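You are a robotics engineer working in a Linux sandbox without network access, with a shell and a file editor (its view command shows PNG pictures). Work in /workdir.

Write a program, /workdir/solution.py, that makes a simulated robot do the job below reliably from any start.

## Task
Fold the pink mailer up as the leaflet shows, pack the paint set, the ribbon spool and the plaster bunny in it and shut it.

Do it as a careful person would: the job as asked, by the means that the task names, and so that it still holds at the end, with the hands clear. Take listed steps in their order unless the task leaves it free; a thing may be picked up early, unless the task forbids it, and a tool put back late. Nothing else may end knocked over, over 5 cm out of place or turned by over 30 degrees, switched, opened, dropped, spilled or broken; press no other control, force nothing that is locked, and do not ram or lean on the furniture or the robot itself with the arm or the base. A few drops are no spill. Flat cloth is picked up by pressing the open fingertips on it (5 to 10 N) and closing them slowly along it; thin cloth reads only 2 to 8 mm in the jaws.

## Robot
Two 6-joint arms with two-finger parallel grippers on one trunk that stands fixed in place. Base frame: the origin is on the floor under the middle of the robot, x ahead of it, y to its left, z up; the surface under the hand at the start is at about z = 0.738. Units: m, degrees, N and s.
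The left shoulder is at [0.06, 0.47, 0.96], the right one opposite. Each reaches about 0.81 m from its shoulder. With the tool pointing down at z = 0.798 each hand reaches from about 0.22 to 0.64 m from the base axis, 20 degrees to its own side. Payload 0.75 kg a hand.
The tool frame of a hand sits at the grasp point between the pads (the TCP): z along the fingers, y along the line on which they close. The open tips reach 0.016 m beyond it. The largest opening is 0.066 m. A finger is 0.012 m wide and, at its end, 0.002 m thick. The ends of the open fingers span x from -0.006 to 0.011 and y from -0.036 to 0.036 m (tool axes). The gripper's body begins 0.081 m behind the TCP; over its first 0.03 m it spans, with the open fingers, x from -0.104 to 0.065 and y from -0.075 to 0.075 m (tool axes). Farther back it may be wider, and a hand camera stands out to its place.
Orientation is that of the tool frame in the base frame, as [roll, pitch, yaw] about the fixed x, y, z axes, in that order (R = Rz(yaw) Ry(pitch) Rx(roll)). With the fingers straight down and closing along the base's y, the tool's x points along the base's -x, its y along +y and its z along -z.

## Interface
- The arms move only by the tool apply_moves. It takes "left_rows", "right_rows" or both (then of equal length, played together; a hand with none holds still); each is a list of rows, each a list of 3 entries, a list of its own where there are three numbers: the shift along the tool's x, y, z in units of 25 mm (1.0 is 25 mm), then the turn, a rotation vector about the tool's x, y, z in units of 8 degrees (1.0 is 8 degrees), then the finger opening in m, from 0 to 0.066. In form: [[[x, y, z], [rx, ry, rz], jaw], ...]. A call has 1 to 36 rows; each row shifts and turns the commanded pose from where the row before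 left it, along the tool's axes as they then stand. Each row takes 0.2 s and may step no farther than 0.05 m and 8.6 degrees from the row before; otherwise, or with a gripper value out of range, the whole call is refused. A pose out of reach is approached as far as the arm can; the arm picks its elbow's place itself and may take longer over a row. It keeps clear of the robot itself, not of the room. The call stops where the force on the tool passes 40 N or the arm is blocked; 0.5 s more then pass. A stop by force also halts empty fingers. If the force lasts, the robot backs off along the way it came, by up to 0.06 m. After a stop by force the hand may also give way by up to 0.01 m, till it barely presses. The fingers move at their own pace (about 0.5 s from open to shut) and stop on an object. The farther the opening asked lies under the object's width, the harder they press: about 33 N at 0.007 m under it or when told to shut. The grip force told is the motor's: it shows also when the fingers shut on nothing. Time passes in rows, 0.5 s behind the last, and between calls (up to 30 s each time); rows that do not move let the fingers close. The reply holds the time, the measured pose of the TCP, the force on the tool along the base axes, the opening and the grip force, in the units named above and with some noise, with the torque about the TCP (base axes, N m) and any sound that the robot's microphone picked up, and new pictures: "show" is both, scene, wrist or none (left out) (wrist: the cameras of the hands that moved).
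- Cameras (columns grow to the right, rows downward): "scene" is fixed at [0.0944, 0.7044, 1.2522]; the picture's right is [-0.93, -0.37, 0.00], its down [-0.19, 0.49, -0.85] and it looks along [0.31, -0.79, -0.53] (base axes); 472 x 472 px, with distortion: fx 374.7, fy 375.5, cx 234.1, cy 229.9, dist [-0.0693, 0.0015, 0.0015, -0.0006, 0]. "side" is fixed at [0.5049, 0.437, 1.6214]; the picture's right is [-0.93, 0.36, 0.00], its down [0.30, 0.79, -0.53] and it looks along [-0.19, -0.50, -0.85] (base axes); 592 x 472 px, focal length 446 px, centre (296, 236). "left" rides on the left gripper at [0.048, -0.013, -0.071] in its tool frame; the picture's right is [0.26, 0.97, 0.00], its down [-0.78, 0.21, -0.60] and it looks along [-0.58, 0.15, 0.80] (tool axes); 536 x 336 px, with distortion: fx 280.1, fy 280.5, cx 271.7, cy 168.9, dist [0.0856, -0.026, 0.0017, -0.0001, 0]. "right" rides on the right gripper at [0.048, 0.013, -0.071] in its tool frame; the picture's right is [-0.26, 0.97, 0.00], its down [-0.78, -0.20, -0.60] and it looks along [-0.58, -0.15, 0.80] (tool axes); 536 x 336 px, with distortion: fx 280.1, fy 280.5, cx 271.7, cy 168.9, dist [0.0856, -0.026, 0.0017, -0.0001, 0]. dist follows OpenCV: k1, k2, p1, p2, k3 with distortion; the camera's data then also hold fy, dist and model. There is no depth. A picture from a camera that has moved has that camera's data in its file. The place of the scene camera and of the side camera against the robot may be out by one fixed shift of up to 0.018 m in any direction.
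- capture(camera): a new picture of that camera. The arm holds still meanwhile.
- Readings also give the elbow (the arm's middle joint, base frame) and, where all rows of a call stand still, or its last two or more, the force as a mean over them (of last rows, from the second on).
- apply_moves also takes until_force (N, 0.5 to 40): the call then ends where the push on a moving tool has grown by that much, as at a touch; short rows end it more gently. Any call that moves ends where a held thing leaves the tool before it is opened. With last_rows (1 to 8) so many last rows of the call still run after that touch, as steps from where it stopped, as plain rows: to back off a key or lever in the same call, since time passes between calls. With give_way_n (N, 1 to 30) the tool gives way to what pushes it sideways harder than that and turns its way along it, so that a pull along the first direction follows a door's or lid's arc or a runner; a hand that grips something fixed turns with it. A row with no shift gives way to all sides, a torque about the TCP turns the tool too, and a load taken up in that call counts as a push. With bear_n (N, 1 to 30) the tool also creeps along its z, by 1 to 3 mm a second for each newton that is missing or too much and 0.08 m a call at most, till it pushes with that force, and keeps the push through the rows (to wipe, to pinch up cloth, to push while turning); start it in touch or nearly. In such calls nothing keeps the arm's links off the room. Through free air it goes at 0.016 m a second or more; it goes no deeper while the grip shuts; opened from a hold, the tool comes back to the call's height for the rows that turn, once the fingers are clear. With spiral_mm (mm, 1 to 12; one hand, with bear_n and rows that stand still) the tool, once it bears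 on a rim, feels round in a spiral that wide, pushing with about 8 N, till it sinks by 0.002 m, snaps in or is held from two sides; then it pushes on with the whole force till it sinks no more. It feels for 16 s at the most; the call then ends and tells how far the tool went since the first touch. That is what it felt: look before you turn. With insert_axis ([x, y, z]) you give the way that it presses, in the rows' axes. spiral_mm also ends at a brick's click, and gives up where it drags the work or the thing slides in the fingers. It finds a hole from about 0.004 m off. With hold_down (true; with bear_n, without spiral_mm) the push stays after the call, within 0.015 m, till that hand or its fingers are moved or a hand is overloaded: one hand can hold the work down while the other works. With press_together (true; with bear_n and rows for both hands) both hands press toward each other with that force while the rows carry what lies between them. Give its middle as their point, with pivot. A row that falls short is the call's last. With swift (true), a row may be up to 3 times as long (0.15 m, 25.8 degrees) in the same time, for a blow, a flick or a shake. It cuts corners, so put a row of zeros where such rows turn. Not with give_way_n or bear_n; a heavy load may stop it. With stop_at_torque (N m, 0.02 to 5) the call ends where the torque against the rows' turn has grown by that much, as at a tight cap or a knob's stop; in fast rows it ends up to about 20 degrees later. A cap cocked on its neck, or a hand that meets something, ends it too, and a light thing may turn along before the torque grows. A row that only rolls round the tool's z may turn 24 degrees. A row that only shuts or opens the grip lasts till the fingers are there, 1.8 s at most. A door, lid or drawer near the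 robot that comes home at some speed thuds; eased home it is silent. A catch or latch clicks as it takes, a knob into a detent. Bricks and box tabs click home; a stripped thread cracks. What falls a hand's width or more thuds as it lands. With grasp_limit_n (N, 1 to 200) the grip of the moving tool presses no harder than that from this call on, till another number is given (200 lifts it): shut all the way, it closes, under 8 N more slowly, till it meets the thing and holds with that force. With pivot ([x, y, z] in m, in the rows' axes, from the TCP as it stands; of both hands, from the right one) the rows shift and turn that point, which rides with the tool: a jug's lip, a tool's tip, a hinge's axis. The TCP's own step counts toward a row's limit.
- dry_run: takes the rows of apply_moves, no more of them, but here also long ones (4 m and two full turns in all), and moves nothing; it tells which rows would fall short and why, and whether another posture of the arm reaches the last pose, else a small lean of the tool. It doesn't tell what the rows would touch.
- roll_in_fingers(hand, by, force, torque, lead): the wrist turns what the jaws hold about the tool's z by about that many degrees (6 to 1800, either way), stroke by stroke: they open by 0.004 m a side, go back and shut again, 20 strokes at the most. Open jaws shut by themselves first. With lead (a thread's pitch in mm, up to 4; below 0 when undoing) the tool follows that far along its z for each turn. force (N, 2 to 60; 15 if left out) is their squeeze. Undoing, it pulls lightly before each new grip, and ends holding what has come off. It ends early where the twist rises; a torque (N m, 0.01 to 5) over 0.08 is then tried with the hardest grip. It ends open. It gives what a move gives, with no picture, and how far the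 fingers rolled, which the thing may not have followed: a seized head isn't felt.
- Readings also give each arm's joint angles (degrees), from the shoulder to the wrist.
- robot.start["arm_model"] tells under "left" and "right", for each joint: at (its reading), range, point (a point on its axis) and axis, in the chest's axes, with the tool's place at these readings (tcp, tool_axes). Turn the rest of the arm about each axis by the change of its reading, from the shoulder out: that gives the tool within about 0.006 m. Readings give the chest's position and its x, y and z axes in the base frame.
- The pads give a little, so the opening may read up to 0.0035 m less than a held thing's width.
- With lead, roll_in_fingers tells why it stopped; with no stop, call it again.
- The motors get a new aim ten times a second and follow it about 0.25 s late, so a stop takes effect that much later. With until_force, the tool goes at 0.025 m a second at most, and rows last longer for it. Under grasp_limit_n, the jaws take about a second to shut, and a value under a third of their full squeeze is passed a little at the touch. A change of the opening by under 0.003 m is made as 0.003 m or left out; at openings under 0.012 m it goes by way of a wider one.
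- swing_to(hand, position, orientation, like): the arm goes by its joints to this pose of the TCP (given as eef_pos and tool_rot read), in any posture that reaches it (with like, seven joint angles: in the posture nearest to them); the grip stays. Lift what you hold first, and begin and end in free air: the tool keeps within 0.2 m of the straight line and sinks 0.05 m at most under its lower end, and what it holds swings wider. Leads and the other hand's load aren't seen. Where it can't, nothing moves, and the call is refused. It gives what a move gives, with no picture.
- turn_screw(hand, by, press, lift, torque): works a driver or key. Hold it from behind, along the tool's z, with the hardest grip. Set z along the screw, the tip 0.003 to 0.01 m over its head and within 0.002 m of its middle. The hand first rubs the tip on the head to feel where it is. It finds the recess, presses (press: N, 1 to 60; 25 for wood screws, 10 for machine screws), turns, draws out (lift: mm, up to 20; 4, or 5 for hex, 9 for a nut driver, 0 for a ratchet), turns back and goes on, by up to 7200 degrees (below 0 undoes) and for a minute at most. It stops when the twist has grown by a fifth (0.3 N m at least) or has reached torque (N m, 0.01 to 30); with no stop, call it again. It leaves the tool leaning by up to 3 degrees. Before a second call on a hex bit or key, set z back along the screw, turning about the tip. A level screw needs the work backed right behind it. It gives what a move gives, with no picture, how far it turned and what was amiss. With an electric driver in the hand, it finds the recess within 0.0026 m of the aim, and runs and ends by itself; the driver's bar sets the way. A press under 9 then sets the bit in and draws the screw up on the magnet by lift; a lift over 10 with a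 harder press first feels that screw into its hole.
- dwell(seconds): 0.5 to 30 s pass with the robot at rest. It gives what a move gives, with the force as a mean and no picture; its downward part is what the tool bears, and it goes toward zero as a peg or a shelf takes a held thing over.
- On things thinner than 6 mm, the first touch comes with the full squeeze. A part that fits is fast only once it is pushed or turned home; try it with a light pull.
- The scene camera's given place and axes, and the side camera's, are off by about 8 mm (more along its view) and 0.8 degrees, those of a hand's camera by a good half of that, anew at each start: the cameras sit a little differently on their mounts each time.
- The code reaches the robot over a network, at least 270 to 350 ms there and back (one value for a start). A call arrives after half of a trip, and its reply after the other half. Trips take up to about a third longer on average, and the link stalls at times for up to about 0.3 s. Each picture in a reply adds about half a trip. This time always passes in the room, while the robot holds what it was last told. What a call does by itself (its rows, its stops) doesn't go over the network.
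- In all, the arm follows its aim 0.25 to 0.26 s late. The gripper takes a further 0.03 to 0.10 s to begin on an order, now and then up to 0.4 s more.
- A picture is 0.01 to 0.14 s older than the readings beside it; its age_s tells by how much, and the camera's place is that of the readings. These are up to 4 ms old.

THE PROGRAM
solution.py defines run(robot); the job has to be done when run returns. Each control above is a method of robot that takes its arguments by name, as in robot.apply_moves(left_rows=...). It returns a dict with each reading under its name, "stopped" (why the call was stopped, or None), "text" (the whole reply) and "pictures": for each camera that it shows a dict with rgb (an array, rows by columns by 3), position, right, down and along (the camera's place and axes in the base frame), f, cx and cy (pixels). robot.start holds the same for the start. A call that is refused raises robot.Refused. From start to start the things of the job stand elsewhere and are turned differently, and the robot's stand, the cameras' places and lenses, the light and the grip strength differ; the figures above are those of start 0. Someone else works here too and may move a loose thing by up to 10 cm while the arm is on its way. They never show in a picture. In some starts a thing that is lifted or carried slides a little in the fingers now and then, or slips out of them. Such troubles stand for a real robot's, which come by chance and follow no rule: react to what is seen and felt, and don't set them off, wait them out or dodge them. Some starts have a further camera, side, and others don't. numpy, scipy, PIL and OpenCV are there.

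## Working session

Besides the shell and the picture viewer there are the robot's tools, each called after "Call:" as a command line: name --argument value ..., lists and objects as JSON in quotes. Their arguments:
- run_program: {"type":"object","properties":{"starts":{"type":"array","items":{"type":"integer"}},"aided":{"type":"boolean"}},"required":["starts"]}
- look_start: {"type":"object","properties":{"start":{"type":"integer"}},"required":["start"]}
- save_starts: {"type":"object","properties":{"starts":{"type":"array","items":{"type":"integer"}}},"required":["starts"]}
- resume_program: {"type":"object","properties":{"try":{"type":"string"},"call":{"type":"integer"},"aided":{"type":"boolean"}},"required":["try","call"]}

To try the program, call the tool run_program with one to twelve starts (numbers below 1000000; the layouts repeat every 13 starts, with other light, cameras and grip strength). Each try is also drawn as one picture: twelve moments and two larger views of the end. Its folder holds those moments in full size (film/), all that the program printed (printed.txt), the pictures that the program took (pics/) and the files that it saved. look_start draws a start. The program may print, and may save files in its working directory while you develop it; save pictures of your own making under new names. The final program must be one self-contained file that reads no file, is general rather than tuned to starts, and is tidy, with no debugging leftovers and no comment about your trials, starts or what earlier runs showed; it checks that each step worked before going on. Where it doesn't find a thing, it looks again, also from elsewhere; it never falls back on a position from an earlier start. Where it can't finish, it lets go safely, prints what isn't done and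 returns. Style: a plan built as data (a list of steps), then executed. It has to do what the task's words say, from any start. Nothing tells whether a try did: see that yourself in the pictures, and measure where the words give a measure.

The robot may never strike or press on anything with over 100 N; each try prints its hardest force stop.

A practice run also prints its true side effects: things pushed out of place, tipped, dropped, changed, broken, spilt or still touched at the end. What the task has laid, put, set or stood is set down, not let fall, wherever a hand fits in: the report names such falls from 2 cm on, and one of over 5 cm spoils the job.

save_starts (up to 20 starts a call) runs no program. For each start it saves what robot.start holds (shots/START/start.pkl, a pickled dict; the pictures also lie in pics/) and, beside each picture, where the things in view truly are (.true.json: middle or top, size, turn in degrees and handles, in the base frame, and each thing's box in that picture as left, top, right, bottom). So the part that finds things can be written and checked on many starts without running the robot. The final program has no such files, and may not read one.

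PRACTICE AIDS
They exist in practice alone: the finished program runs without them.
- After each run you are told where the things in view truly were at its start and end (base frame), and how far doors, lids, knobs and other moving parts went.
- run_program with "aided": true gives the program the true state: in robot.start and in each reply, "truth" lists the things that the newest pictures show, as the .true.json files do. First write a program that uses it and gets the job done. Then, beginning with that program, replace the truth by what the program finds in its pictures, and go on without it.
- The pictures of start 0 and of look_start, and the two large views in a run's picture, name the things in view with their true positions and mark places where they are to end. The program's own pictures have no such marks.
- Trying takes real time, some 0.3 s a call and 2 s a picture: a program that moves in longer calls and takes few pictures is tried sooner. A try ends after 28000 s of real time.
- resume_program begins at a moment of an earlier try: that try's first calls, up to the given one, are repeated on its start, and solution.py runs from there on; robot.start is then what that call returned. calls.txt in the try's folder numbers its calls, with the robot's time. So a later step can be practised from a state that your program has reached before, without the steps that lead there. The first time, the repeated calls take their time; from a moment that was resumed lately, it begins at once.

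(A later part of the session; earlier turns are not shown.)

```bash
cd /workdir && cat src/50_motion* src/78_job* src/90_run*
```

```text
# ---------------------------------------------------------------- moving the arms

OPEN = 66.0
GENTLE_GRIP, FULL_GRIP = 13, 200
ROW_TIME, MOST_ROWS = 0.2, 36
LENS, SIGHT = np.array([45, -13, -87.0]), unit([-0.45, 0.11, 0.88])
TURNING_PLACE = np.array([420, 280, 930.0])
STIFFNESS = np.array([43, 265, 227, 80, 37, 10.4])
USUAL_LEAD = np.array([[-0.27, -1.75, -1.0, -0.2, -0.1, -0.35], [0.25, -0.45, 0.05, 0.25, 0.22, 0.45]])


def hand_pose(place, heading=0.0, lean=0.0, twist=0.0):
    """Fingers that lean from straight down so as to point toward the heading.

    The twist is the bearing of the hand's camera from the fingers before they lean.
    """
    down = turn(twist * Z) @ np.diag([1.0, -1, -1])
    return pose(place, turn(lean * np.array([sin(heading), -cos(heading), 0])) @ down)


def backed(tip, by):
    return tip @ pose(-by * Z)


def view_pose(hand, target, away, lean, twist):
    """A hand whose camera shows the target from that far away, just past the fingertips."""
    place = (LENS + away * SIGHT) * (1, SIDE[hand], 1)
    return hand_pose(target, twist, lean, twist) @ pose(-place)


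def mirrored(hand, frame):
    """A pose of the left hand as it is, or its mirror image for the right hand."""
    flip = np.diag([1, SIDE[hand], 1, 1])
    return flip @ frame @ flip


def give(hand, joints, push):
    """By how much the soft joints yield when the fingertips push with this force."""
    if not np.any(push):
        return np.zeros(6)
    levers = np.array([forward(hand, joints + 0.01 * one)[:3, 3] for one in np.eye(6)]) - forward(hand, joints)[:3, 3]
    return np.degrees(levers / 1000 / np.radians(0.01) @ push / STIFFNESS)


@dataclass(eq=False)
class Aim:
    """Where the fingertips are to be, how far open (None: as they are) and how they are to push."""
    pose: np.ndarray
    jaw: float = None
    push: np.ndarray = field(default_factory=lambda: np.zeros(3))

    def toward(self, goal, count):
        jaws = np.linspace(self.jaw, self.jaw if goal.jaw is None else goal.jaw, count + 1)[1:]
        pushes = np.linspace(self.push, goal.push, count + 1)[1:]
        return [Aim(*parts) for parts in zip(between(self.pose, goal.pose, count), jaws, pushes)]


class Arm:
    """One arm's commands. Each joint is led by as much as its friction holds it back."""

    def __init__(self, hand, reading):
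        self.hand = hand
        self.jaw, self.load = OPEN, None
        self.restart(reading)
        self.lead = USUAL_LEAD.copy()

    def led(self):
        rising = (1 + self.sense) / 2
        lead = (1 - rising) * self.lead[0] + rising * self.lead[1]
        return forward(self.hand, self.aim + lead + give(self.hand, self.aim, self.push))

    def lead_to(self, joints, aim):
        self.sense = np.clip(self.sense + (joints - self.aim) / 0.04, -1, 1)
        self.lead = USUAL_LEAD + (self.lead - USUAL_LEAD) * np.exp(-np.abs(joints - self.aim).max() / 60)
        self.aim, self.push = joints, aim.push
        return self.led(), aim.jaw

    def row(self, command, jaw):
        step = TIP_FROM_TCP @ inverse(self.command) @ command @ inverse(TIP_FROM_TCP)
        self.command, self.jaw = command, jaw
        return [(step[:3, 3] / 25).tolist(), (turn_vector(step[:3, :3]) / 8).tolist(), float(np.clip(jaw, 0, OPEN)) / 1000]

    def restart(self, reading):
        """After a stop the robot goes on from about where the arm has got to."""
        self.aim, self.command = read_joints(reading, self.hand), read_pose(reading, self.hand)
        self.sense, self.push, self.exact = np.zeros(6), np.zeros(3), False

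    def learn(self, joints):
        """Adjusts the leads by how far the joints came to rest from their aim, in free air."""
        short = np.clip(self.aim - joints, -0.6, 0.6)
        self.lead[0] += 0.7 * short * (self.sense == -1)
        self.lead[1] += 0.7 * short * (self.sense == 1)


class Rig:
    """The robot, moved by true poses of its fingertips."""

    def __init__(self, robot):
        self.robot, self.reading = robot, robot.start
        self.calibration = Calibration()
        self.arms = {hand: Arm(hand, robot.start) for hand in HANDS}
        self.fixed_cameras, self.clicks = [], 0

    def tip(self, hand):
        return self.calibration.true_pose(hand, read_joints(self.reading, hand))

    def aim(self, hand):
        return self.calibration.true_pose(hand, self.arms[hand].aim)

    def gap(self, hand):
        return 1000 * self.reading[hand + "_finger_gap"]

    def leeway(self, hand, tip):
        return leeway(self.calibration.joints_for(hand, tip))

    def look(self, name):
        picture = Picture(name, self.robot.capture(camera=name)["pictures"][name], self.reading)
        picture.camera = self.calibration.camera(picture)
        return picture

    def anchor(self, hand):
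        """Makes the robot's own command known exactly; the hand must be in free air."""
        arm = self.arms[hand]
        tcp = arm.command @ inverse(TIP_FROM_TCP)
        self.reading = self.robot.swing_to(
            hand=hand, position=(tcp[:3, 3] / 1000).tolist(), like=self.reading[hand + "_joint angles"],
            orientation=Rotation.from_matrix(tcp[:3, :3]).as_euler("xyz", degrees=True).tolist())
        arm.exact = True

    def harmless(self, stop):
        """The robot also stops when card slides off the fingers, or at a jolt to a hand that holds the card down."""
        if "left the tool" in stop:
            return not any(arm.load for arm in self.arms.values())
        return "force" in stop and any(arm.push[2] < -10 and f"({hand} hand)" in stop for hand, arm in self.arms.items())

    def send(self, commands, rest=0, patience=4, **options):
        """Plays equally long lists of commands and openings for one hand or both, going on after a few harmless stops."""
        arms = [self.arms[hand] for hand in commands]
        stages = list(zip(*commands.values()))
        stages += stages[-1:] * rest
        while stages:
            rows, begun = [[] for _ in arms], []
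            for index, stage in enumerate(stages):
                steps = [distance(arm.command, command) for arm, (command, _) in zip(arms, stage)]
                count = int(np.ceil(max(1, *(max(shift / 45, spin / 8.4) for shift, spin in steps))))
                if begun and len(begun) + count > MOST_ROWS:
                    break
                begun += [index] * count
                for arm, own, (command, jaw) in zip(arms, rows, stage):
                    own += [arm.row(part, jaw) for part in between(arm.command, command, count)]
            self.reading = self.robot.apply_moves(**{arm.hand + "_rows": own for arm, own in zip(arms, rows)}, **options)
            self.clicks += self.reading["text"].count("click")
            stopped, done = self.reading["stopped"], begun[-1] + 1
            if stopped and patience and self.harmless(stopped):
                patience -= 1
                row = re.search(r"row (\d+)", stopped)
                done = begun[min(int(row[1]), len(begun)) - 1 if row else -1]
                idle = {hand: [(arm.command, arm.jaw)] for hand, arm in self.arms.items() if hand not in commands}
                for arm in self.arms.values():
                    arm.command, arm.exact = read_pose(self.reading, arm.hand), False
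                self.send(idle, patience=patience)
            elif stopped or "out of reach" in self.reading["text"]:
                for arm in self.arms.values() if stopped else arms:
                    arm.restart(self.reading)
                raise Trouble(stopped or "an arm fell short of its aim")
            stages = stages[done:]

    def room(self, aims, obstacles=None):
        """How far the hands at these aims keep from the robot and the obstacles."""
        tips = {hand: aims[hand].pose if hand in aims else self.tip(hand) for hand in HANDS}
        gaps = {hand: aims[hand].jaw if hand in aims and not self.arms[hand].load else self.gap(hand) for hand in HANDS}
        room = [hands_apart(tips, gaps)]
        for hand, aim in aims.items():
            joints = self.calibration.joints_for(hand, aim.pose)
            if leeway(joints) < 0:
                return -np.inf
            commanded = forward(hand, joints + give(hand, joints, aim.push))
            room += [off_platform(tip, gaps[hand]) for tip in (aim.pose, commanded)]
            if obstacles is not None:
                solids = filter(None, (hand_solid(round(gaps[hand])), self.arms[hand].load))
                room += [solid.away(carry(inverse(aim.pose), obstacles)).min() for solid in solids]
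        return min(room)

    def vet(self, ways):
        """Refuses ways that an arm cannot go, or on which a hand would meet the robot."""
        room = [self.room(dict(zip(ways, stage))) for stage in zip(*ways.values())]
        if not min(room) > min(3, room[0] - 3):
            raise Trouble("an arm cannot follow its path")

    def move(self, paths, speed=120.0, rest=0, **options):
        """Takes the hands through their lists of aims, in step with each other."""
        ways = {hand: [Aim(self.aim(hand), self.arms[hand].jaw, self.arms[hand].push)] for hand in paths}
        for stage in zip(*paths.values()):
            count = 1
            for hand, goal in zip(paths, stage):
                last = ways[hand][-1]
                shift, spin = distance(last.pose, goal.pose)
                strain = np.abs(give(hand, self.arms[hand].aim, goal.push - last.push)).max()
                count = max(count, int(np.ceil(max(shift / (speed * ROW_TIME), spin / 7, strain))))
            for hand, goal in zip(paths, stage):
                ways[hand] += ways[hand][-1].toward(goal, count)
        ways = {hand: way[1:] for hand, way in ways.items()}
        self.vet(ways)
        self.send({hand: [self.arms[hand].lead_to(self.calibration.joints_for(hand, aim.pose), aim) for aim in way]
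                   for hand, way in ways.items()}, rest, **options)

    def leg(self, hand, start, end):
        """Aims along a straight line or, for a wide turn, as the joints would swing but without dipping."""
        first, last = (self.calibration.joints_for(hand, aim.pose) for aim in (start, end))
        if first is None or last is None:
            return [end]
        count = 1 + int(max(np.abs(last - first).max() / 7, distance(start.pose, end.pose)[0] / 20))
        aims = start.toward(end, count)
        if np.abs(last - first).max() > 60:
            for aim, joints in zip(aims, np.linspace(first, last, count + 1)[1:]):
                swung = self.calibration.true_pose(hand, joints)
                aim.pose = shifted(swung, (aim.pose - swung)[2, 3] * Z)
        return aims

    def travel(self, hand, goal, jaw, obstacles):
        """Takes a hand to the goal by the shortest of a few ways round that keeps clear."""
        start, end = Aim(self.aim(hand), max(self.arms[hand].jaw, self.gap(hand))), Aim(goal, jaw)

        def exits(aim):
            tip = aim.pose
            places = [tip, *(shifted(tip, by * Z) for by in (30, 80, 160)), *(backed(tip, by) for by in (40, 110))]
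            places += [shifted(place, (-30, 110 * SIDE[hand], 0)) for place in places[:4]]
            return [Aim(place, aim.jaw) for place in places]

        def length(corners):
            return np.linalg.norm(np.diff([aim.pose[:3, 3] for aim in corners], axis=0), axis=1).sum()

        def wanted(aim):
            return min(14, *(room - 2 + 0.1 * distance(aim.pose, near.pose)[0] for near, room in tight))

        @lru_cache(None)
        def clear(first, last, slack):
            return all(self.room({hand: aim}, obstacles) > wanted(aim) - slack for aim in self.leg(hand, first, last)[::-1])

        tight = [(aim, self.room({hand: aim}, obstacles)) for aim in (start, end)]
        aside = [Aim(pose(TURNING_PLACE * (1, SIDE[hand], 1), aim.pose[:3, :3]), aim.jaw) for aim in (start, end)]
        ways = [(start, out, *detour, back, end) for out, detour, back in product(exits(start), ([], aside), exits(end))]
        for slack, way in product((0, 8), sorted(ways, key=length)):
            pairs = list(zip(way, way[1:]))
            if all(clear(*pair, slack) for pair in pairs[-1:] + pairs):
                leaving, *rest = (self.leg(hand, *pair) for pair in pairs)
                return self.move({hand: sum(rest, [Aim(aim.pose) for aim in leaving])}, speed=200)
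        raise Trouble(f"the {hand} hand finds no clear way")

    def settle(self, hand, tolerance=1.5, tries=3):
        """Brings a hand that is in free air onto its aim."""
        arm = self.arms[hand]
        for attempt in range(tries + 1):
            joints = read_joints(self.reading, hand)
            arm.learn(joints)
            if distance(self.tip(hand), self.aim(hand))[0] <= tolerance or attempt == tries:
                return
            off = np.abs(arm.aim - joints) > 0.12
            arm.sense[off] = np.sign(arm.aim - joints)[off]
            self.send({hand: [(arm.led(), arm.jaw)]}, rest=1)


# ---------------------------------------------------------------- the job

SURE, SETTLED, NEW, UNKNOWN = 1.0, 4.0, 8.0, 35.0
TRIES = 7


class Job:
    """What is known of the work: where the mailer and the things are and how far each crease is folded."""

    def __init__(self, robot):
        self.rig = Rig(robot)
        self.hands = {name: Hand(self, name) for name in HANDS}
        self.left, self.right = self.hands.values()
        self.frame, self.attempt = None, 0
        self.folds, self.doubts = dict.fromkeys(CREASES, 0.0), dict.fromkeys(CREASES, SURE)
        self.handled = set()
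        self.loose, self.packed, self.tray = {}, {}, []

    @property
    def table(self):
        return self.frame[2, 3]

    def floor(self, place):
        """The height of what a thing lies on at that place: the mailer, the tray or the table."""
        if np.all(np.abs(carry(inverse(self.frame), np.r_[place, 0])[:2]) < (59, 85)):
            return self.table + CARD
        return self.table + TRAY_FLOOR * (not self.tray or cdist([place], self.tray).min() < 55)

    def card(self):
        return carry(self.frame, card_points(self.folds))

    def obstacles(self, but=None):
        return np.vstack([self.card()] + [carry(where, thing.points) for thing, where in self.loose.items() if thing is not but])

    def stands_at(self, place, tolerance):
        shift, spin = distance(self.frame, level_pose(*place[:2], self.table, place[2]))
        return max(shift, 2.2 * spin) < tolerance

    def expect(self, folds, doubt=NEW):
        """Notes the angles at which these creases should come to rest."""
        self.folds.update(folds)
        self.doubts.update(dict.fromkeys(folds, doubt))
        self.handled.update(folds)

    def locate(self, *glances):
        """Finds the mailer and its folds in new pictures; tells how far it is from where it was thought to be."""
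        pictures = [*glances, *map(self.rig.look, (*self.rig.fixed_cameras, *HANDS))]
        finds = []
        for reach, x, y in ((12, 0, 0), (50, 0, 0), (40, 70, 0), (40, -70, 0), (40, 0, 70), (40, 0, -70)):
            finds.append(track(pictures, shifted(self.frame, (x, y, 0)), self.folds, reach, self.doubts))
            if finds[-1][1] > 0.7:
                break
        shape, confirmed = max(finds, key=lambda find: find[1])
        if confirmed < 0.5:
            raise Trouble("the mailer does not look as it should")
        for name, doubt in self.doubts.items():
            if doubt > SURE:
                self.folds[name], self.doubts[name] = shape.folds[name], SETTLED
        shift, spin = distance(self.frame, shape.frame)
        self.frame = shape.frame
        return max(shift, 2.2 * spin)

    def stand_back(self):
        for hand in self.hands.values():
            hand.park()
        self.locate()

    def recover(self):
        """Frees both hands, whatever they were at, and looks at the mailer afresh from several sides."""
        for action, hand in product((Hand.loosen, Hand.draw_back, Hand.park), self.hands.values()):
            action(hand)
        self.doubts.update(dict.fromkeys(self.handled, UNKNOWN))
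        self.locate(*self.left.glances(), *self.right.glances())


def survey(job):
    calibrate(job.rig)
    job.frame = job.rig.calibration.blank


def find_tray(job):
    """Finds the things; their first places mark the tray that they lie on."""
    find_things(job)
    job.tray = [where[:2, 3] for where in job.loose.values()]


@dataclass
class Step:
    """One step of the job, and the range in which it has to leave each of some creases."""
    what: str
    action: callable
    args: tuple = ()
    result: dict = field(default_factory=dict)

    def check(self, job):
        for name, (low, high) in self.result.items():
            if not low <= job.folds[name] <= high:
                raise Trouble(f"the {name} is folded by {job.folds[name]:.0f} degrees")


PLAN = [
    Step("find the flat mailer", survey),
    Step("find the things", find_tray),
    Step("lift the back wall", lift_back_wall, (), {"back wall": (30, 100)}),
    Step("stand the back wall up", crease_back_wall, (), {"back wall": (68, 100)}),
    Step("stand the front wall up", raise_front_wall, (), {"front wall": (76, 102)}),
    *(Step(f"fold the {side} {end} ear in", fold_ear, (side, end), {f"{side} {end} ear": (70, 110)})
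      for side, end in product(HANDS, ("back", "front"))),
    Step("raise the right wall", raise_side_wall, ("right",), {"right outer wall": (18, 100)}),
    Step("roll the right wall in and lock it", roll_side_wall, ("right",), {"right outer wall": (82, 98)}),
    Step("raise the left wall", raise_side_wall, ("left",), {"left outer wall": (18, 100)}),
    Step("roll the left wall in and lock it", roll_side_wall, ("left",), {"left outer wall": (82, 98)}),
    Step("fold the tuck flap", fold_flap, (), {"tuck flap": (66, 100)}),
    *(Step(f"fold the lid's {side} wing", fold_wing, (side,), {f"{side} lid wing": (79, 100)}) for side in HANDS),
    *(Step(f"pack the {thing.name}", pack, (thing,)) for thing in THINGS),
    Step("raise the lid", raise_lid, (), {"lid": (-6, 30)}),
    Step("shut the lid", shut_lid, (), {"lid": (84, 115)})]


def perform(job, step):
    """Does a step and checks it, trying again if it goes wrong; tells whether it got done."""
    job.handled.clear()
    for job.attempt in range(TRIES):
        try:
            if job.attempt and job.frame is not None:
                job.recover()
            step.action(job, *step.args)
            job.stand_back()
            step.check(job)
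            return True
        except (Trouble, job.rig.robot.Refused) as trouble:
            print(f"Trying to {step.what}: {trouble}.")
    return False


def run(robot):
    job = Job(robot)
    for number, step in enumerate(PLAN):
        if not perform(job, step):
            with suppress(Trouble, robot.Refused):
                if job.frame is not None:
                    job.recover()
            print("Not done: " + "; ".join(left.what for left in PLAN[number:]) + ".")
            return
    print("The mailer is folded, packed and shut.")
```

```bash
cd /workdir && cat dev/devkit.py && cat odd && cat src/74_packing.py src/43_things.py
```

```text
# ================= dev only
import pickle, os, traceback, sys, time
np.set_printoptions(precision=1,suppress=True,linewidth=220)
NOSIDE=False; FAKE=False; SHOOT=False; VERBOSE=False; STATE=None; UPTO=99; FROM=None; body=None
def ab(n): return ''.join(w[0] for w in n.split()).upper()
class Spy:
    """logs calls"""
    def __init__(s,robot,n=0):
        s.r=robot; s.start=robot.start; s.Refused=robot.Refused; s.n=n; s.log=[]; s.T={}; s.seen={}; s.note(robot.start); s.rig=None; s.pics={}
    def note(s,rep):
        for t in rep.get('truth',[]): k=t['name'].replace('pink mailer ',''); s.T[k]=t; s.seen[k]=s.n
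    def __getattr__(s,name):
        f=getattr(s.r,name)
        def call(**kw):
            rep=f(**kw); s.n+=1; s.note(rep); s.pics.update(rep.get('pictures',{}))
            s.log.append(dict(n=s.n,call=name,where=[f.name for f in traceback.extract_stack()[-9:-1]],rep={k:v for k,v in rep.items() if k!='pictures'},frame=job.frame,arms={h:(a.aim.copy(),a.sense.copy(),a.command.copy()) for h,a in s.rig.arms.items()}))
            for l in rep['text'].split('\n'):
                if l and not l.startswith(('t:','left_','right_','chest','taken','truth','stops so far')) and 'joints allow' not in l: print('   !',s.n,l[:200].replace('; the commanded pose is now the measured one',''))
            return rep
        return call
    def box(s):
        m=s.T['pink mailer']; return level_pose(*(1000*np.array(m['centre'])-[0,0,1.5]),m['yaw']+90)
    def folds(s,age=1e9): return {k:t['now'] for k,t in s.T.items() if 'now' in t and s.n-s.seen[k]<=age}
    def say(s):
        if 'pink mailer' not in s.T: return ''
        m=s.T['pink mailer']
        now={'@':f"{round(1000*m['centre'][0])},{round(1000*m['centre'][1])},{m['yaw']+90:.0f}",'t':str(m['tilt']),**{ab(k):str(round(a)) for k,a in sorted(s.folds().items())}}
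        for t in THINGS:
            if t.name in s.T and s.n-s.seen[t.name]<5:
                k=s.T[t.name]; p=carry(inverse(s.box()),1000*np.array(k['centre']))
                if np.abs(p[:2]).max()<100: now[ab(t.name)]=f"({p[0]:.0f},{p[1]:.0f},{p[2]:.0f};{(k['yaw']-m['yaw'])%180-90:.0f},t{k['tilt']})"
        old=s.__dict__.get('said',{}); s.said=now
        return ' '.join(k+v for k,v in now.items() if old.get(k,'0')!=v)
OFF=None
def save(name,step=None):
    if FAKE: return
    r=job.rig; d={k:v for k,v in job.__dict__.items() if k not in('rig','hands','left','right')}
    for k in ('loose','packed'): d[k]={t.name:w for t,w in d[k].items()}
    pickle.dump(dict(n=spy.n,step=step,values=r.calibration.values,arms={h:{k:v for k,v in a.__dict__.items() if k!='load'} for h,a in r.arms.items()},cams=r.fixed_cameras,T=spy.T,reading={**{k:v for k,v in r.reading.items() if k!='pictures'},'t':spy.log[-1]['rep'].get('t',r.reading['t'])},job=d,OFF=OFF,B=job.frame),open(f'state_{name}.pkl','wb'))
def shoot(name,cams=None):
    pickle.dump(dict(P=[(n,spy.pics[n]) for n in cams or (*rig.fixed_cameras,*HANDS)],reading={k:v for k,v in rig.reading.items() if k!='pictures'},values=rig.calibration.values,B=OFF@spy.box() if OFF is not None and spy.T else job.frame,frame=job.frame,true=spy.folds(),folds=dict(job.folds),doubts=dict(job.doubts),T=spy.T,OFF=OFF),open(f'shot_{name}.pkl','wb'))
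_track=track; QS=[]
def track(*a):
    r=_track(*a); QS.append(r[1]); return r
_locate=Job.locate
def locate(s,*g):
    global OFF
    if FAKE: return 0
    old=s.frame,dict(s.folds),dict(s.doubts); k=len(QS); odd=True
    try: moved=_locate(s,*g); odd=len(QS)>k+1
    finally:
        if SHOOT or odd: new=s.frame,s.folds,s.doubts; s.frame,s.folds,s.doubts=old; shoot(spy.n); s.frame,s.folds,s.doubts=new
    t=''
    if spy.T:
        if OFF is None: OFF=s.frame@inverse(spy.box())
        E=inverse(OFF@spy.box())@s.frame
        if np.abs(E[:2,3]).max()>3.5 or abs(yaw_of(E))>1.6: t=f'err{np.r_[E[:2,3],yaw_of(E)]}'
        t+=''.join(f' {ab(n)}{s.folds[n]:.0f}/{a:.0f}' for n,a in spy.folds(4).items() if abs(s.folds[n]-a)>(20 if 'top' in n or 'inner' in n or 'ear' in n and a>89 else 7))
    if t or odd or moved>8: print(f'   locate {spy.n} moved {moved:.0f} q',np.round(100*np.array(QS[k:])).astype(int),t)
    return moved
Job.locate=locate
_follow=Hand.follow
def follow(s,*a,**k):
    _follow(s,*a,**k); f=sys._getframe(1)
    if not(VERBOSE is True or VERBOSE and f.f_code.co_name in VERBOSE): return
    A=s.aim[:3,3]; print(spy.n,s.name[0],f.f_code.co_name[:5],*np.round(A).astype(int),'e',*np.round(s.tip[:3,3]-A).astype(int),'g',round(s.gap,1),spy.say())
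Hand.follow=follow
_init=Trouble.__init__
def tinit(s,*a):
    _init(s,*a); print('   TROUBLE',spy.n,'>'.join(f.name for f in traceback.extract_stack()[-7:-1] if f.filename.endswith('solution.py') or 1),str(a[0])[:60],spy.say())
Trouble.__init__=tinit
_check=check_contents
def check_contents(job):
    try: _check(job)
    finally:
        if not FAKE: shoot(f'in{len(job.packed)}_{spy.n}',['right'])
_spot=spot; BK=[]
def err(t,w): return np.linalg.norm((carry(w,(-5*('bunny' in t.name),0,0))-carry(OFF,1000*np.array(spy.T[t.name]['centre'])))[:2]) if t.name in spy.T and OFF is not None and spy.n-spy.seen[t.name]<2 else -1
def spot(job,s,t,where,*a):
    old={t.name:w for t,w in job.loose.items()}; old[t.name]=where; ok=_spot(job,s,t,where,*a); f=sys._getframe(1).f_code.co_name
    if not FAKE and (ok or f!='follow_others'):
        BK.append(f[0].replace('f','o' if 'oth' in f else 'f')+t.name[-5]+(':%.0f/%.0f'%(err(t,job.loose[t]),100*s.backing(t,job.loose[t])) if ok else ':-/%.0f'%(100*s.backing(t,where))))
        pickle.dump(dict(P=spy.pics['right'],reading={k:v for k,v in rig.reading.items() if k!='pictures'},values=rig.calibration.values,frame=job.frame,T=spy.T,OFF=OFF,old=old,target=where,tray=job.tray,packed={t.name:w for t,w in job.packed.items()},f=f),open(f'spot_{spy.n}.pkl','wb'))
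    return ok
def do(i):
    QS.clear(); BK.clear(); ok=perform(job,PLAN[i]); save(i+1,i+1)
    print(f'{i+1:2d}@{spy.n}',PLAN[i].what[:22],'ok' if ok else 'FAIL',f'q{100*min(QS,default=1):.0f}',f'({job.frame[0,3]:.0f},{job.frame[1,3]:.0f},{yaw_of(job.frame):.0f})' if job.frame is not None else '',' '.join(f'{ab(n)}{job.folds[n]:.0f}' for n in sorted(job.handled)),*BK[-12:],'|',spy.say()); return ok
def run(robot):
    global rig,spy,job,OFF
    st=None
    if NOSIDE: robot.start['pictures'].pop('side',None)
    if robot.start['t']>1:
        import glob
        sts=[pickle.load(open(f,'rb')) for f in sorted(glob.glob('/workdir/runs/'+(STATE or '*/state_[0-9]*.pkl')))[::-1]]
        st=min(sts,key=lambda s:abs(s['reading']['t']-robot.start['t']))
        if abs(st['reading']['t']-robot.start['t'])>1: print('STATE t off',st['reading']['t'],robot.start['t'],st['n'])
    if st: robot.start.update({k:v for k,v in st['reading'].items() if k not in robot.start})
    spy=Spy(robot,st['n'] if st else 0); job=Job(spy); rig=spy.rig=job.rig; first=0; t0=time.time()
    if st:
        rig.calibration.values=st['values']; rig.fixed_cameras=st['cams']; OFF=st.get('OFF')
        for h,a in rig.arms.items(): a.__dict__.update(st['arms'][h])
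        for k,t in st['T'].items():
            if k not in spy.T and 'truth' in robot.start: spy.T[k]=t; spy.seen[k]=0
        if 'job' in st:
            job.__dict__.update(st['job']); by={t.name:t for t in THINGS}
            for k in ('loose','packed'): setattr(job,k,{by[n]:w for n,w in st['job'][k].items()})
            job.tray=list(job.tray if job.tray is not None and len(job.tray) else [w[:2,3] for w in job.loose.values()])
            if st['step']>12: job.expect({f'{s} {p}':90 for s in HANDS for p in ('wall top','inner wall','front ear','back ear')},SURE)
        else: job.frame=st.get('B',rig.calibration.blank); job.expect({k:t['now'] for k,t in st['T'].items() if abs(t.get('now',0))>3})
        first=FROM if FROM is not None else st['step']
        if FAKE: robot.prepare(job)
    try:
        if body: body(job)
        else:
            for i in range(first,min(UPTO,len(PLAN))):
                if not do(i): break
    except Exception as e: print('CRASH',repr(e)[:200],'|',' > '.join(f'{f.name}:{f.line[:50]}' for f in traceback.extract_tb(e.__traceback__)[-4:]),'|',spy.n,spy.say())
    print(f'real {time.time()-t0:.0f}s'); pickle.dump(spy.log,open('log.pkl','wb')); print('\n'*3000)
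#!/bin/bash
# odd run [width]: troubles, failures and locate deviations only
/workdir/outs $1 400 | grep -v -E '^ ?[0-9]+@.* ok ' | grep -v -E 'click|^Trying|^real' | sed 's/   TROUBLE/ T/; s/<module>>//; s/run>do>perform>//;s/do>perform>//; s/perform>//; s/pack>stow>//; s/transfer>//' | cut -c1-${2:-130}


# ---------------------------------------------------------------- packing

PACKER, PACKING_PLACE = "right", (338, 20, 21)
LEANS = (0, 8, -8, 16, -16, 24, -24, 34, -34, 46, -46)
LOOKOUTS = ((380, -400), (560, -380), (580, -130), (400, -150), (330, 60))
HANDY_PLACE = (430, -220)
BARE, FAINT, PLAIN, GOOD, CERTAIN = -0.15, 0.1, 0.28, 0.5, 0.62


def look_at(job, target, away):
    """A picture of the target from as steeply above it as the packing hand can get."""
    rig, obstacles = job.rig, job.obstacles()
    twists = yaw_of(rig.aim(PACKER)) + 60 * job.attempt + np.array([0, 40, -40, 80, -80, 130, -130, 180])
    for lean, twist in product((20, 4, -12, -28), twists):
        tip = view_pose(PACKER, target, away, lean, twist)
        if ease(job, tip, OPEN, obstacles) > 20:
            rig.travel(PACKER, tip, OPEN, obstacles)
            return rig.look(PACKER)
    raise Trouble("the hand's camera cannot be brought over that place")


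def ease(job, tip, jaw, obstacles):
    """The room that the packing hand has at a pose; none if the arm would be at full stretch."""
    joints = job.rig.calibration.joints_for(PACKER, tip)
    if leeway(joints) < 1 or joints[2] < 28:
        return -np.inf
    body = carry(tip, [corner for block in BODY_BLOCKS for corner in product(*block)])
    return min(job.rig.room({PACKER: Aim(tip, jaw)}, obstacles), body[:, 2].min() - job.table - TRAY_RIM)


def apart(first, second):
    return np.linalg.norm((first - second)[:2, 3])


def matches(job, sighting, thing, places, least=PLAIN):
    """Poses about these places in which the pictures show the thing and none of the others, the best first."""
    others = [where for other, where in job.loose.items() if other is not thing]
    others += [job.frame @ where for where in job.packed.values()]
    finds = []
    for place in places:
        where = sighting.fit(thing, place, job.floor(place), 14)
        if np.linalg.norm(where[:2, 3] - place) < 45 and all(apart(where, other) > 25 for other in others):
            finds.append((sighting.backing(thing, where), where))
            if finds[-1][0] > CERTAIN:
                break
    return [where for backing, where in sorted(finds, key=lambda find: -find[0]) if backing > least]


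def spot(job, sighting, thing, where, least=PLAIN):
    """Notes where a close picture shows the thing: about that pose or, if that place is bare,
    some way off. Tells whether the picture shows it."""
    places = [where[:2, 3]]
    if sighting.backing(thing, where) < BARE:
        places += [place for place in sighting.likely_places(thing) if np.linalg.norm(place - where[:2, 3]) < 120]
    finds = matches(job, sighting, thing, places, least)
    if finds:
        job.loose[thing] = finds[0]
    return bool(finds)


def follow_others(job, sighting, thing):
    """Notes the new place of any other thing that the picture shows to have moved."""
    for other, where in list(job.loose.items()):
        if other is not thing and sighting.backing(other, where) < PLAIN:
            spot(job, sighting, other, where, GOOD)


def find_things(job):
    """Looks over the tray and the table from one place after another, and closely at what may be a missing thing."""
    def missing():
        return [thing for thing in THINGS if thing not in job.loose and thing not in job.packed]

    pictures = [job.rig.look(name) for name in job.rig.fixed_cameras]
    for number, place in enumerate((*job.tray, *LOOKOUTS)):
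        with suppress(Trouble):
            pictures.append(look_at(job, (*place, job.table), 330))
        if number < 2:
            continue
        sighting = Sighting(pictures, job.table)
        for thing in missing():
            for where in matches(job, sighting, thing, sighting.likely_places(thing, 5)):
                with suppress(Trouble):
                    if spot(job, Sighting([look_at(job, where[:3, 3], 250)], job.table), thing, where):
                        break
        if not missing():
            return
    raise Trouble(f"the {missing()[0].name} is not to be seen")


def examine(job, thing):
    """Takes a close look at the thing; if it is not about where it was, it is sought anew."""
    for _ in range(2):
        if thing not in job.loose:
            find_things(job)
        sighting = Sighting([look_at(job, job.loose[thing][:3, 3], 200)], job.table)
        follow_others(job, sighting, thing)
        if spot(job, sighting, thing, job.loose.pop(thing)):
            return
    raise Trouble(f"the {thing.name} is not where it seemed to be")


@dataclass
class Transfer:
    """The hand's poses for taking a thing of that width and for setting it down."""
    take: np.ndarray
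    put: np.ndarray
    width: float

    @property
    def jaw(self):
        return min(OPEN, self.width + 26)

    @property
    def above(self):
        return shifted(self.take, 55 * Z)

    @property
    def lookout(self):
        return self.take @ pose((12, 0, -72))


def plan_transfer(job, thing, goal, slack):
    """The roomiest way to take a thing across its narrow side, give or take the slack, and to set it
    down at the goal with that side along the goal's y; None if the arm cannot do that."""
    def pads(place, lean, twist):
        return hand_pose(place + height * Z, twist, lean, twist) @ pose(8 * Z)

    @lru_cache(None)
    def setting(lean, flip):
        put = goal @ pads(np.zeros(3), lean, flip)
        return put, min(ease(job, shifted(put, lift * Z), narrowest + 6, obstacles) for lift in (0, 45, 95))

    where, obstacles = job.loose[thing], job.obstacles(but=thing)
    points = carry(where, thing.points)
    foot, height = np.r_[where[:2, 3], points[:, 2].min()], min(14, 0.62 * np.ptp(points[:, 2]))
    spans = {twist: (points - foot) @ toward(twist + 90) for twist in yaw_of(where) + np.arange(0, 360, 15)}
    narrowest, best = min(map(np.ptp, spans.values())), (-np.inf, None)
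    for (twist, span), lean, flip in product(spans.items(), LEANS, (0, 180)):
        put, put_room = setting(lean, flip)
        score = 2 * min(put_room, 4) - 0.2 * abs(lean) + 0.08 * lean - 2 * np.ptp(span)
        if np.ptp(span) > min(narrowest + slack, OPEN - 10) or put_room < -3 or score + 10 < best[0]:
            continue
        plan = Transfer(pads(foot + toward(twist + 90) * (span.max() + span.min()) / 2, lean, twist), put, np.ptp(span))
        room = min(ease(job, tip, plan.jaw, obstacles) for tip in (plan.take, plan.above, plan.lookout))
        if room > 2:
            first, last = (job.rig.calibration.joints_for(PACKER, tip) for tip in (plan.take, put))
            best = max(best, (score + min(room, 10) - 0.02 * np.abs(last - first).max(), plan), key=lambda pair: pair[0])
    return best[1]


def lower(rig, goal):
    """Steers down to the goal in short steps until something bears the hand; tells how far above it that is."""
    lags = []
    while (off := (rig.tip(PACKER) - goal)[:3, 3])[2] > 1:
        usual = np.median(lags[3:][-6:]) if len(lags) > 3 else 4
        step = (*np.clip(-0.4 * off[:2], -1, 1), -np.clip(off[2], 2, 7))
        rig.move({PACKER: [Aim(shifted(rig.aim(PACKER), step))]}, speed=40)
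        lags.append((rig.tip(PACKER) - rig.aim(PACKER))[2, 3])
        if lags[-1] > usual + 5:
            rig.move({PACKER: [Aim(rig.tip(PACKER))]})
            return (rig.aim(PACKER) - goal)[2, 3]
    return off[2]


def take(job, thing, plan):
    """Picks the thing up, making sure on the way down that it still lies as it did."""
    rig, where = job.rig, job.loose[thing]
    rig.travel(PACKER, plan.lookout, plan.jaw, job.obstacles())
    sighting = Sighting([rig.look(PACKER)], job.table)
    follow_others(job, sighting, thing)
    backing = sighting.backing(thing, where)
    spot(job, sighting, thing, where, max(FAINT, backing + 0.2))
    if backing < BARE or apart(job.loose[thing], where) > 9:
        raise Trouble(f"the {thing.name} is no longer where it was")
    if ease(job, plan.take, plan.jaw, job.obstacles(but=thing)) < -2:
        raise Trouble(f"something has come too near the {thing.name}")
    rig.move({PACKER: [Aim(plan.above)]}, speed=50)
    if lower(rig, plan.take) > 5:
        raise Trouble(f"the fingers met something on their way down to the {thing.name}")
    rig.move({PACKER: [Aim(rig.aim(PACKER), 0)]}, rest=6, grasp_limit_n=GENTLE_GRIP)
    if abs(rig.gap(PACKER) - plan.width) > 12:
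        raise Trouble(f"the fingers missed the {thing.name}")
    rig.arms[PACKER].load = Solid([carry(inverse(plan.take) @ where, part) for part in thing.parts])
    del job.loose[thing]
    rig.move({PACKER: [Aim(shifted(plan.take, 25 * Z))]}, speed=50)


def put(job, tip, lift):
    """Sets down what the hand carries, from that far above the pose."""
    rig = job.rig
    rig.travel(PACKER, shifted(tip, lift * Z), 0, job.obstacles())
    if rig.gap(PACKER) < 10:
        raise Trouble("the thing has slipped out of the fingers")
    if lower(rig, shifted(tip, -2 * Z)) > 16:
        rig.move({PACKER: [Aim(shifted(tip, lift * Z))]}, speed=50)
        raise Trouble("something is in the way of setting it down")
    tip = rig.aim(PACKER)
    rig.arms[PACKER].load = None
    rig.move({PACKER: [Aim(tip, rig.gap(PACKER) + 8)]}, rest=3, grasp_limit_n=FULL_GRIP)
    rig.move({PACKER: [Aim(shifted(tip, 85 * Z))]}, speed=50)


def transfer(job, thing, plan, lift):
    """Carries the thing as planned, or else back; tells where it has been set down."""
    where = job.loose[thing]
    take(job, thing, plan)
    try:
        put(job, plan.put, lift)
    except Trouble:
        if job.rig.arms[PACKER].load and job.rig.gap(PACKER) > 10:
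            put(job, plan.take, 25)
        raise
    return plan.put @ inverse(plan.take) @ where


def free_places(job, thing):
    """Clear places on the tray and on the table between it and where the flat mailer lay, the handiest first."""
    blank = carry(job.rig.calibration.blank, np.insert(OUTLINE, 2, 0, axis=1))[:, :2]
    sides = ConvexHull(np.vstack([blank, job.tray])).equations
    grid = WORK_AREA[::10, ::10].reshape(-1, 2)
    bare = ((grid @ sides[:, :2].T + sides[:, 2]).max(1) < -15) & (cdist(grid, job.tray).min(1) > 100)
    places = np.vstack([job.tray, grid[bare]])
    clear = cdist(places, np.vstack([job.obstacles(but=thing), job.loose[thing][:3, 3]])[:, :2]).min(1) > 55
    return sorted(places[clear], key=lambda place: np.linalg.norm(place - HANDY_PLACE))


def set_aside(job, thing):
    """Sets a thing down at a clear place, turned so that it is easy to take; tells whether there was a way."""
    for place in free_places(job, thing)[:6]:
        bearing = np.degrees(np.arctan2(*(place - SHOULDER[PACKER][:2])[::-1]))
        plan = plan_transfer(job, thing, level_pose(*place, job.floor(place), bearing), 24)
        if plan:
            job.loose[thing] = transfer(job, thing, plan, 25)
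            return True
    return False


def stow(job, thing):
    """Puts a thing in its berth. If the hand cannot take it as needed, a close neighbour or the thing
    itself is set aside first."""
    for _ in range(4):
        examine(job, thing)
        plan = plan_transfer(job, thing, job.frame @ level_pose(*thing.berth[:2], CARD, thing.berth[2]), 1)
        if plan:
            job.packed[thing] = inverse(job.frame) @ transfer(job, thing, plan, 95)
            return
        close = [other for other in job.loose if other is not thing and apart(job.loose[other], job.loose[thing]) < 66]
        if not any(set_aside(job, other) for other in (*close, thing)):
            break
    raise Trouble(f"the hand cannot get at the {thing.name}")


def check_contents(job):
    """Looks into the mailer: all that has been put in must lie clear of where the lid's flap and wings go."""
    sighting = Sighting([look_at(job, job.frame[:3, 3], 290)], job.table)
    for thing, where in list(job.packed.items()):
        seen = sighting.fit(thing, (job.frame @ where)[:2, 3], job.table + CARD, 8)
        job.packed[thing] = inverse(job.frame) @ seen
        u, v, _ = carry(job.packed[thing], thing.points).T
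        if sighting.backing(thing, seen) < PLAIN or u.min() < -52 or u.max() > 62 or np.abs(v).max() > 81:
            del job.packed[thing]
            raise Trouble(f"the {thing.name} does not lie well in the mailer")


def pack(job, last):
    """Puts that thing in, and before it any earlier one that has not stayed in its place."""
    bring(job, PACKING_PLACE, 14)
    for thing in THINGS[:THINGS.index(last) + 1]:
        if thing not in job.packed:
            stow(job, thing)
    check_contents(job)


# ---------------------------------------------------------------- finding the things to be packed

TRAY_FLOOR, TRAY_RIM = 5.0, 15.0
CELL = 4.0
WORK_AREA = np.stack(np.meshgrid(np.arange(190, 800, CELL), np.arange(-600, 300, CELL), indexing="ij"), -1)


def ball(middle, radii):
    return middle + radii * unit([way for way in product(range(-2, 3), repeat=3) if np.abs(way).max() == 2])


def drum(radius, low, high):
    return np.array([(radius * cos(angle), radius * sin(angle), z) for angle in range(0, 360, 15) for z in (low, high)])


@dataclass(eq=False)
class Thing:
    """A thing's convex parts about the place to grip it by, its tints (the telling one first),
    the ways in which it can lie (the usual one first) and its place (u, v, yaw) in the mailer."""
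    name: str
    parts: list
    tints: tuple
    rolls: tuple
    berth: tuple

    def __post_init__(self):
        self.points = Solid(self.parts).points

    def lying(self, x, y, base, yaw, roll):
        axes = turn(yaw * Z) @ turn(roll * X)
        return pose((x, y, base - (self.points @ axes[2]).min()), axes)


THINGS = (
    Thing("paint set", [np.array(list(product((-40, 40), (-15, 15), (-11, 11))), float)], ("teal", "white"), (0, 90), (3, -43, 0)),
    Thing("ribbon spool", [drum(24, -10, 10)], ("yellow", "white"), (0, 90), (-4, 45, 90)),
    Thing("plaster bunny", [ball((2, 0, -11), (21, 16, 12)), ball((-18, 0, 8), (13, 14, 12)), ball((-3, 0, 23), (10, 9, 10)),
                            ball((-13, -1, -18), (13, 16, 5))], ("white",), (0, 90, -90), (18, 0, 0)))


def tints(picture, table):
    """How white, teal and yellow each pixel is against the colour of the table, from 0 to 1."""
    steps = np.diff(np.log(picture.smooth + 8), axis=2)
    pixels = picture.project(np.insert(WORK_AREA, 2, table, axis=2))
    columns, rows = pixels[picture.shows(pixels)].astype(int).T
    bare = steps[rows, columns][~(picture.dark | picture.pink)[rows, columns]]
    warmer = bare[bare.sum(1) <= np.percentile(bare.sum(1), 75)] if len(bare) else steps.reshape(-1, 2)
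    green, blue = np.moveaxis(steps - np.median(warmer, 0), 2, 0)
    lit = picture.light > 0.16 * np.percentile(picture.light, 90)
    teal = lit * np.clip((green - 0.27) / 0.12, 0, 1) * np.clip((steps[..., 0] - 0.15) / 0.1, 0, 1)
    plain = (1 - teal) * ~(picture.dark | picture.pink)
    return {"teal": teal, "white": plain * np.clip((green + blue - 0.12) / 0.12, 0, 1),
            "yellow": plain * np.clip(np.minimum(2 * green - 0.12, -0.12) - blue, 0, 0.12) / 0.12}


class Sighting:
    """What some pictures say about the things."""

    def __init__(self, pictures, table):
        self.pictures, self.table = pictures, table
        self.tints = [tints(picture, table) for picture in pictures]
        self.shown = [np.maximum(~picture.dark, tint["teal"]) for picture, tint in zip(pictures, self.tints)]

    def tinted(self, names):
        return [sum(tint[name] for name in names) for tint in self.tints]

    def covered(self, thing, where, images, growth=1.0):
        parts = [carry(where, growth * part) for part in thing.parts]
        return sum(support(*pair, parts) for pair in zip(self.pictures, images))

    def likely_places(self, thing, count=3):
        """Where spots of the thing's tints stand out from their surroundings; steep views count most."""
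        grid = np.insert(WORK_AREA, 2, self.table + TRAY_FLOOR + 0.6 * np.ptp(thing.points[:, 2]), axis=2)
        votes, voters = 0, 0.2
        for picture, tint, own in zip(self.pictures, self.tints, self.tinted(thing.tints)):
            pixels, weight = picture.project(grid), unit(picture.camera[:3, 3] - grid)[..., 2] ** 3

            def blurred(image, width):
                return ndimage.gaussian_filter(picture.shows(pixels) * sample(image, pixels), width / CELL)

            clear = np.maximum(~picture.hidden, own)
            around = blurred(own, 40) / (blurred(clear, 40) + 0.01)
            spot = (blurred(own, 11) - 2 * around) * np.minimum(1, 8 * blurred(tint[thing.tints[0]], 14))
            votes += weight * np.maximum(spot - 3 * blurred(sum(tint.values()) - own, 14), -0.1)
            voters += weight * blurred(clear, 11)
        score = votes / voters
        peaks = (score == ndimage.maximum_filter(score, int(80 / CELL))) & (score > 0.03)
        return WORK_AREA[peaks][np.argsort(-score[peaks])][:count]

    def fit(self, thing, place, floor, reach):
        """The pose about that place, lying at that height, in which the thing covers most of its tints."""
        def best(roll, yaw):
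            def lying(values):
                return thing.lying(*values[:2], floor, values[2], roll)

            def score(values):
                return self.covered(thing, lying(values), evidences) * (0.93 if roll else 1)

            values = search(score, (*place, yaw), (reach, reach, 50), 12, 30)
            return score(values), lying(values)

        evidences = [1.5 * own - 0.5 * shown for own, shown in zip(self.tinted(thing.tints), self.shown)]
        return max((best(roll, yaw) for roll in thing.rolls for yaw in (0, 120, 240)), key=lambda find: find[0])[1]

    def backing(self, thing, where):
        """How well the pictures bear out that the thing lies so: 1 at best, 0 if the place is hidden, -0.5 if it is bare."""
        owns = self.tinted(thing.tints)
        own, telling, shown = (self.covered(thing, where, images) for images in (owns, self.tinted(thing.tints[:1]), self.shown))
        spill = (self.covered(thing, where, owns, 1.4) - own) / (self.covered(thing, where, self.shown, 1.4) - shown + 1)
        return (1.5 * min(own, 8 * telling) - (0.5 + spill) * shown) / (max(shown, 1000) + 200)
```

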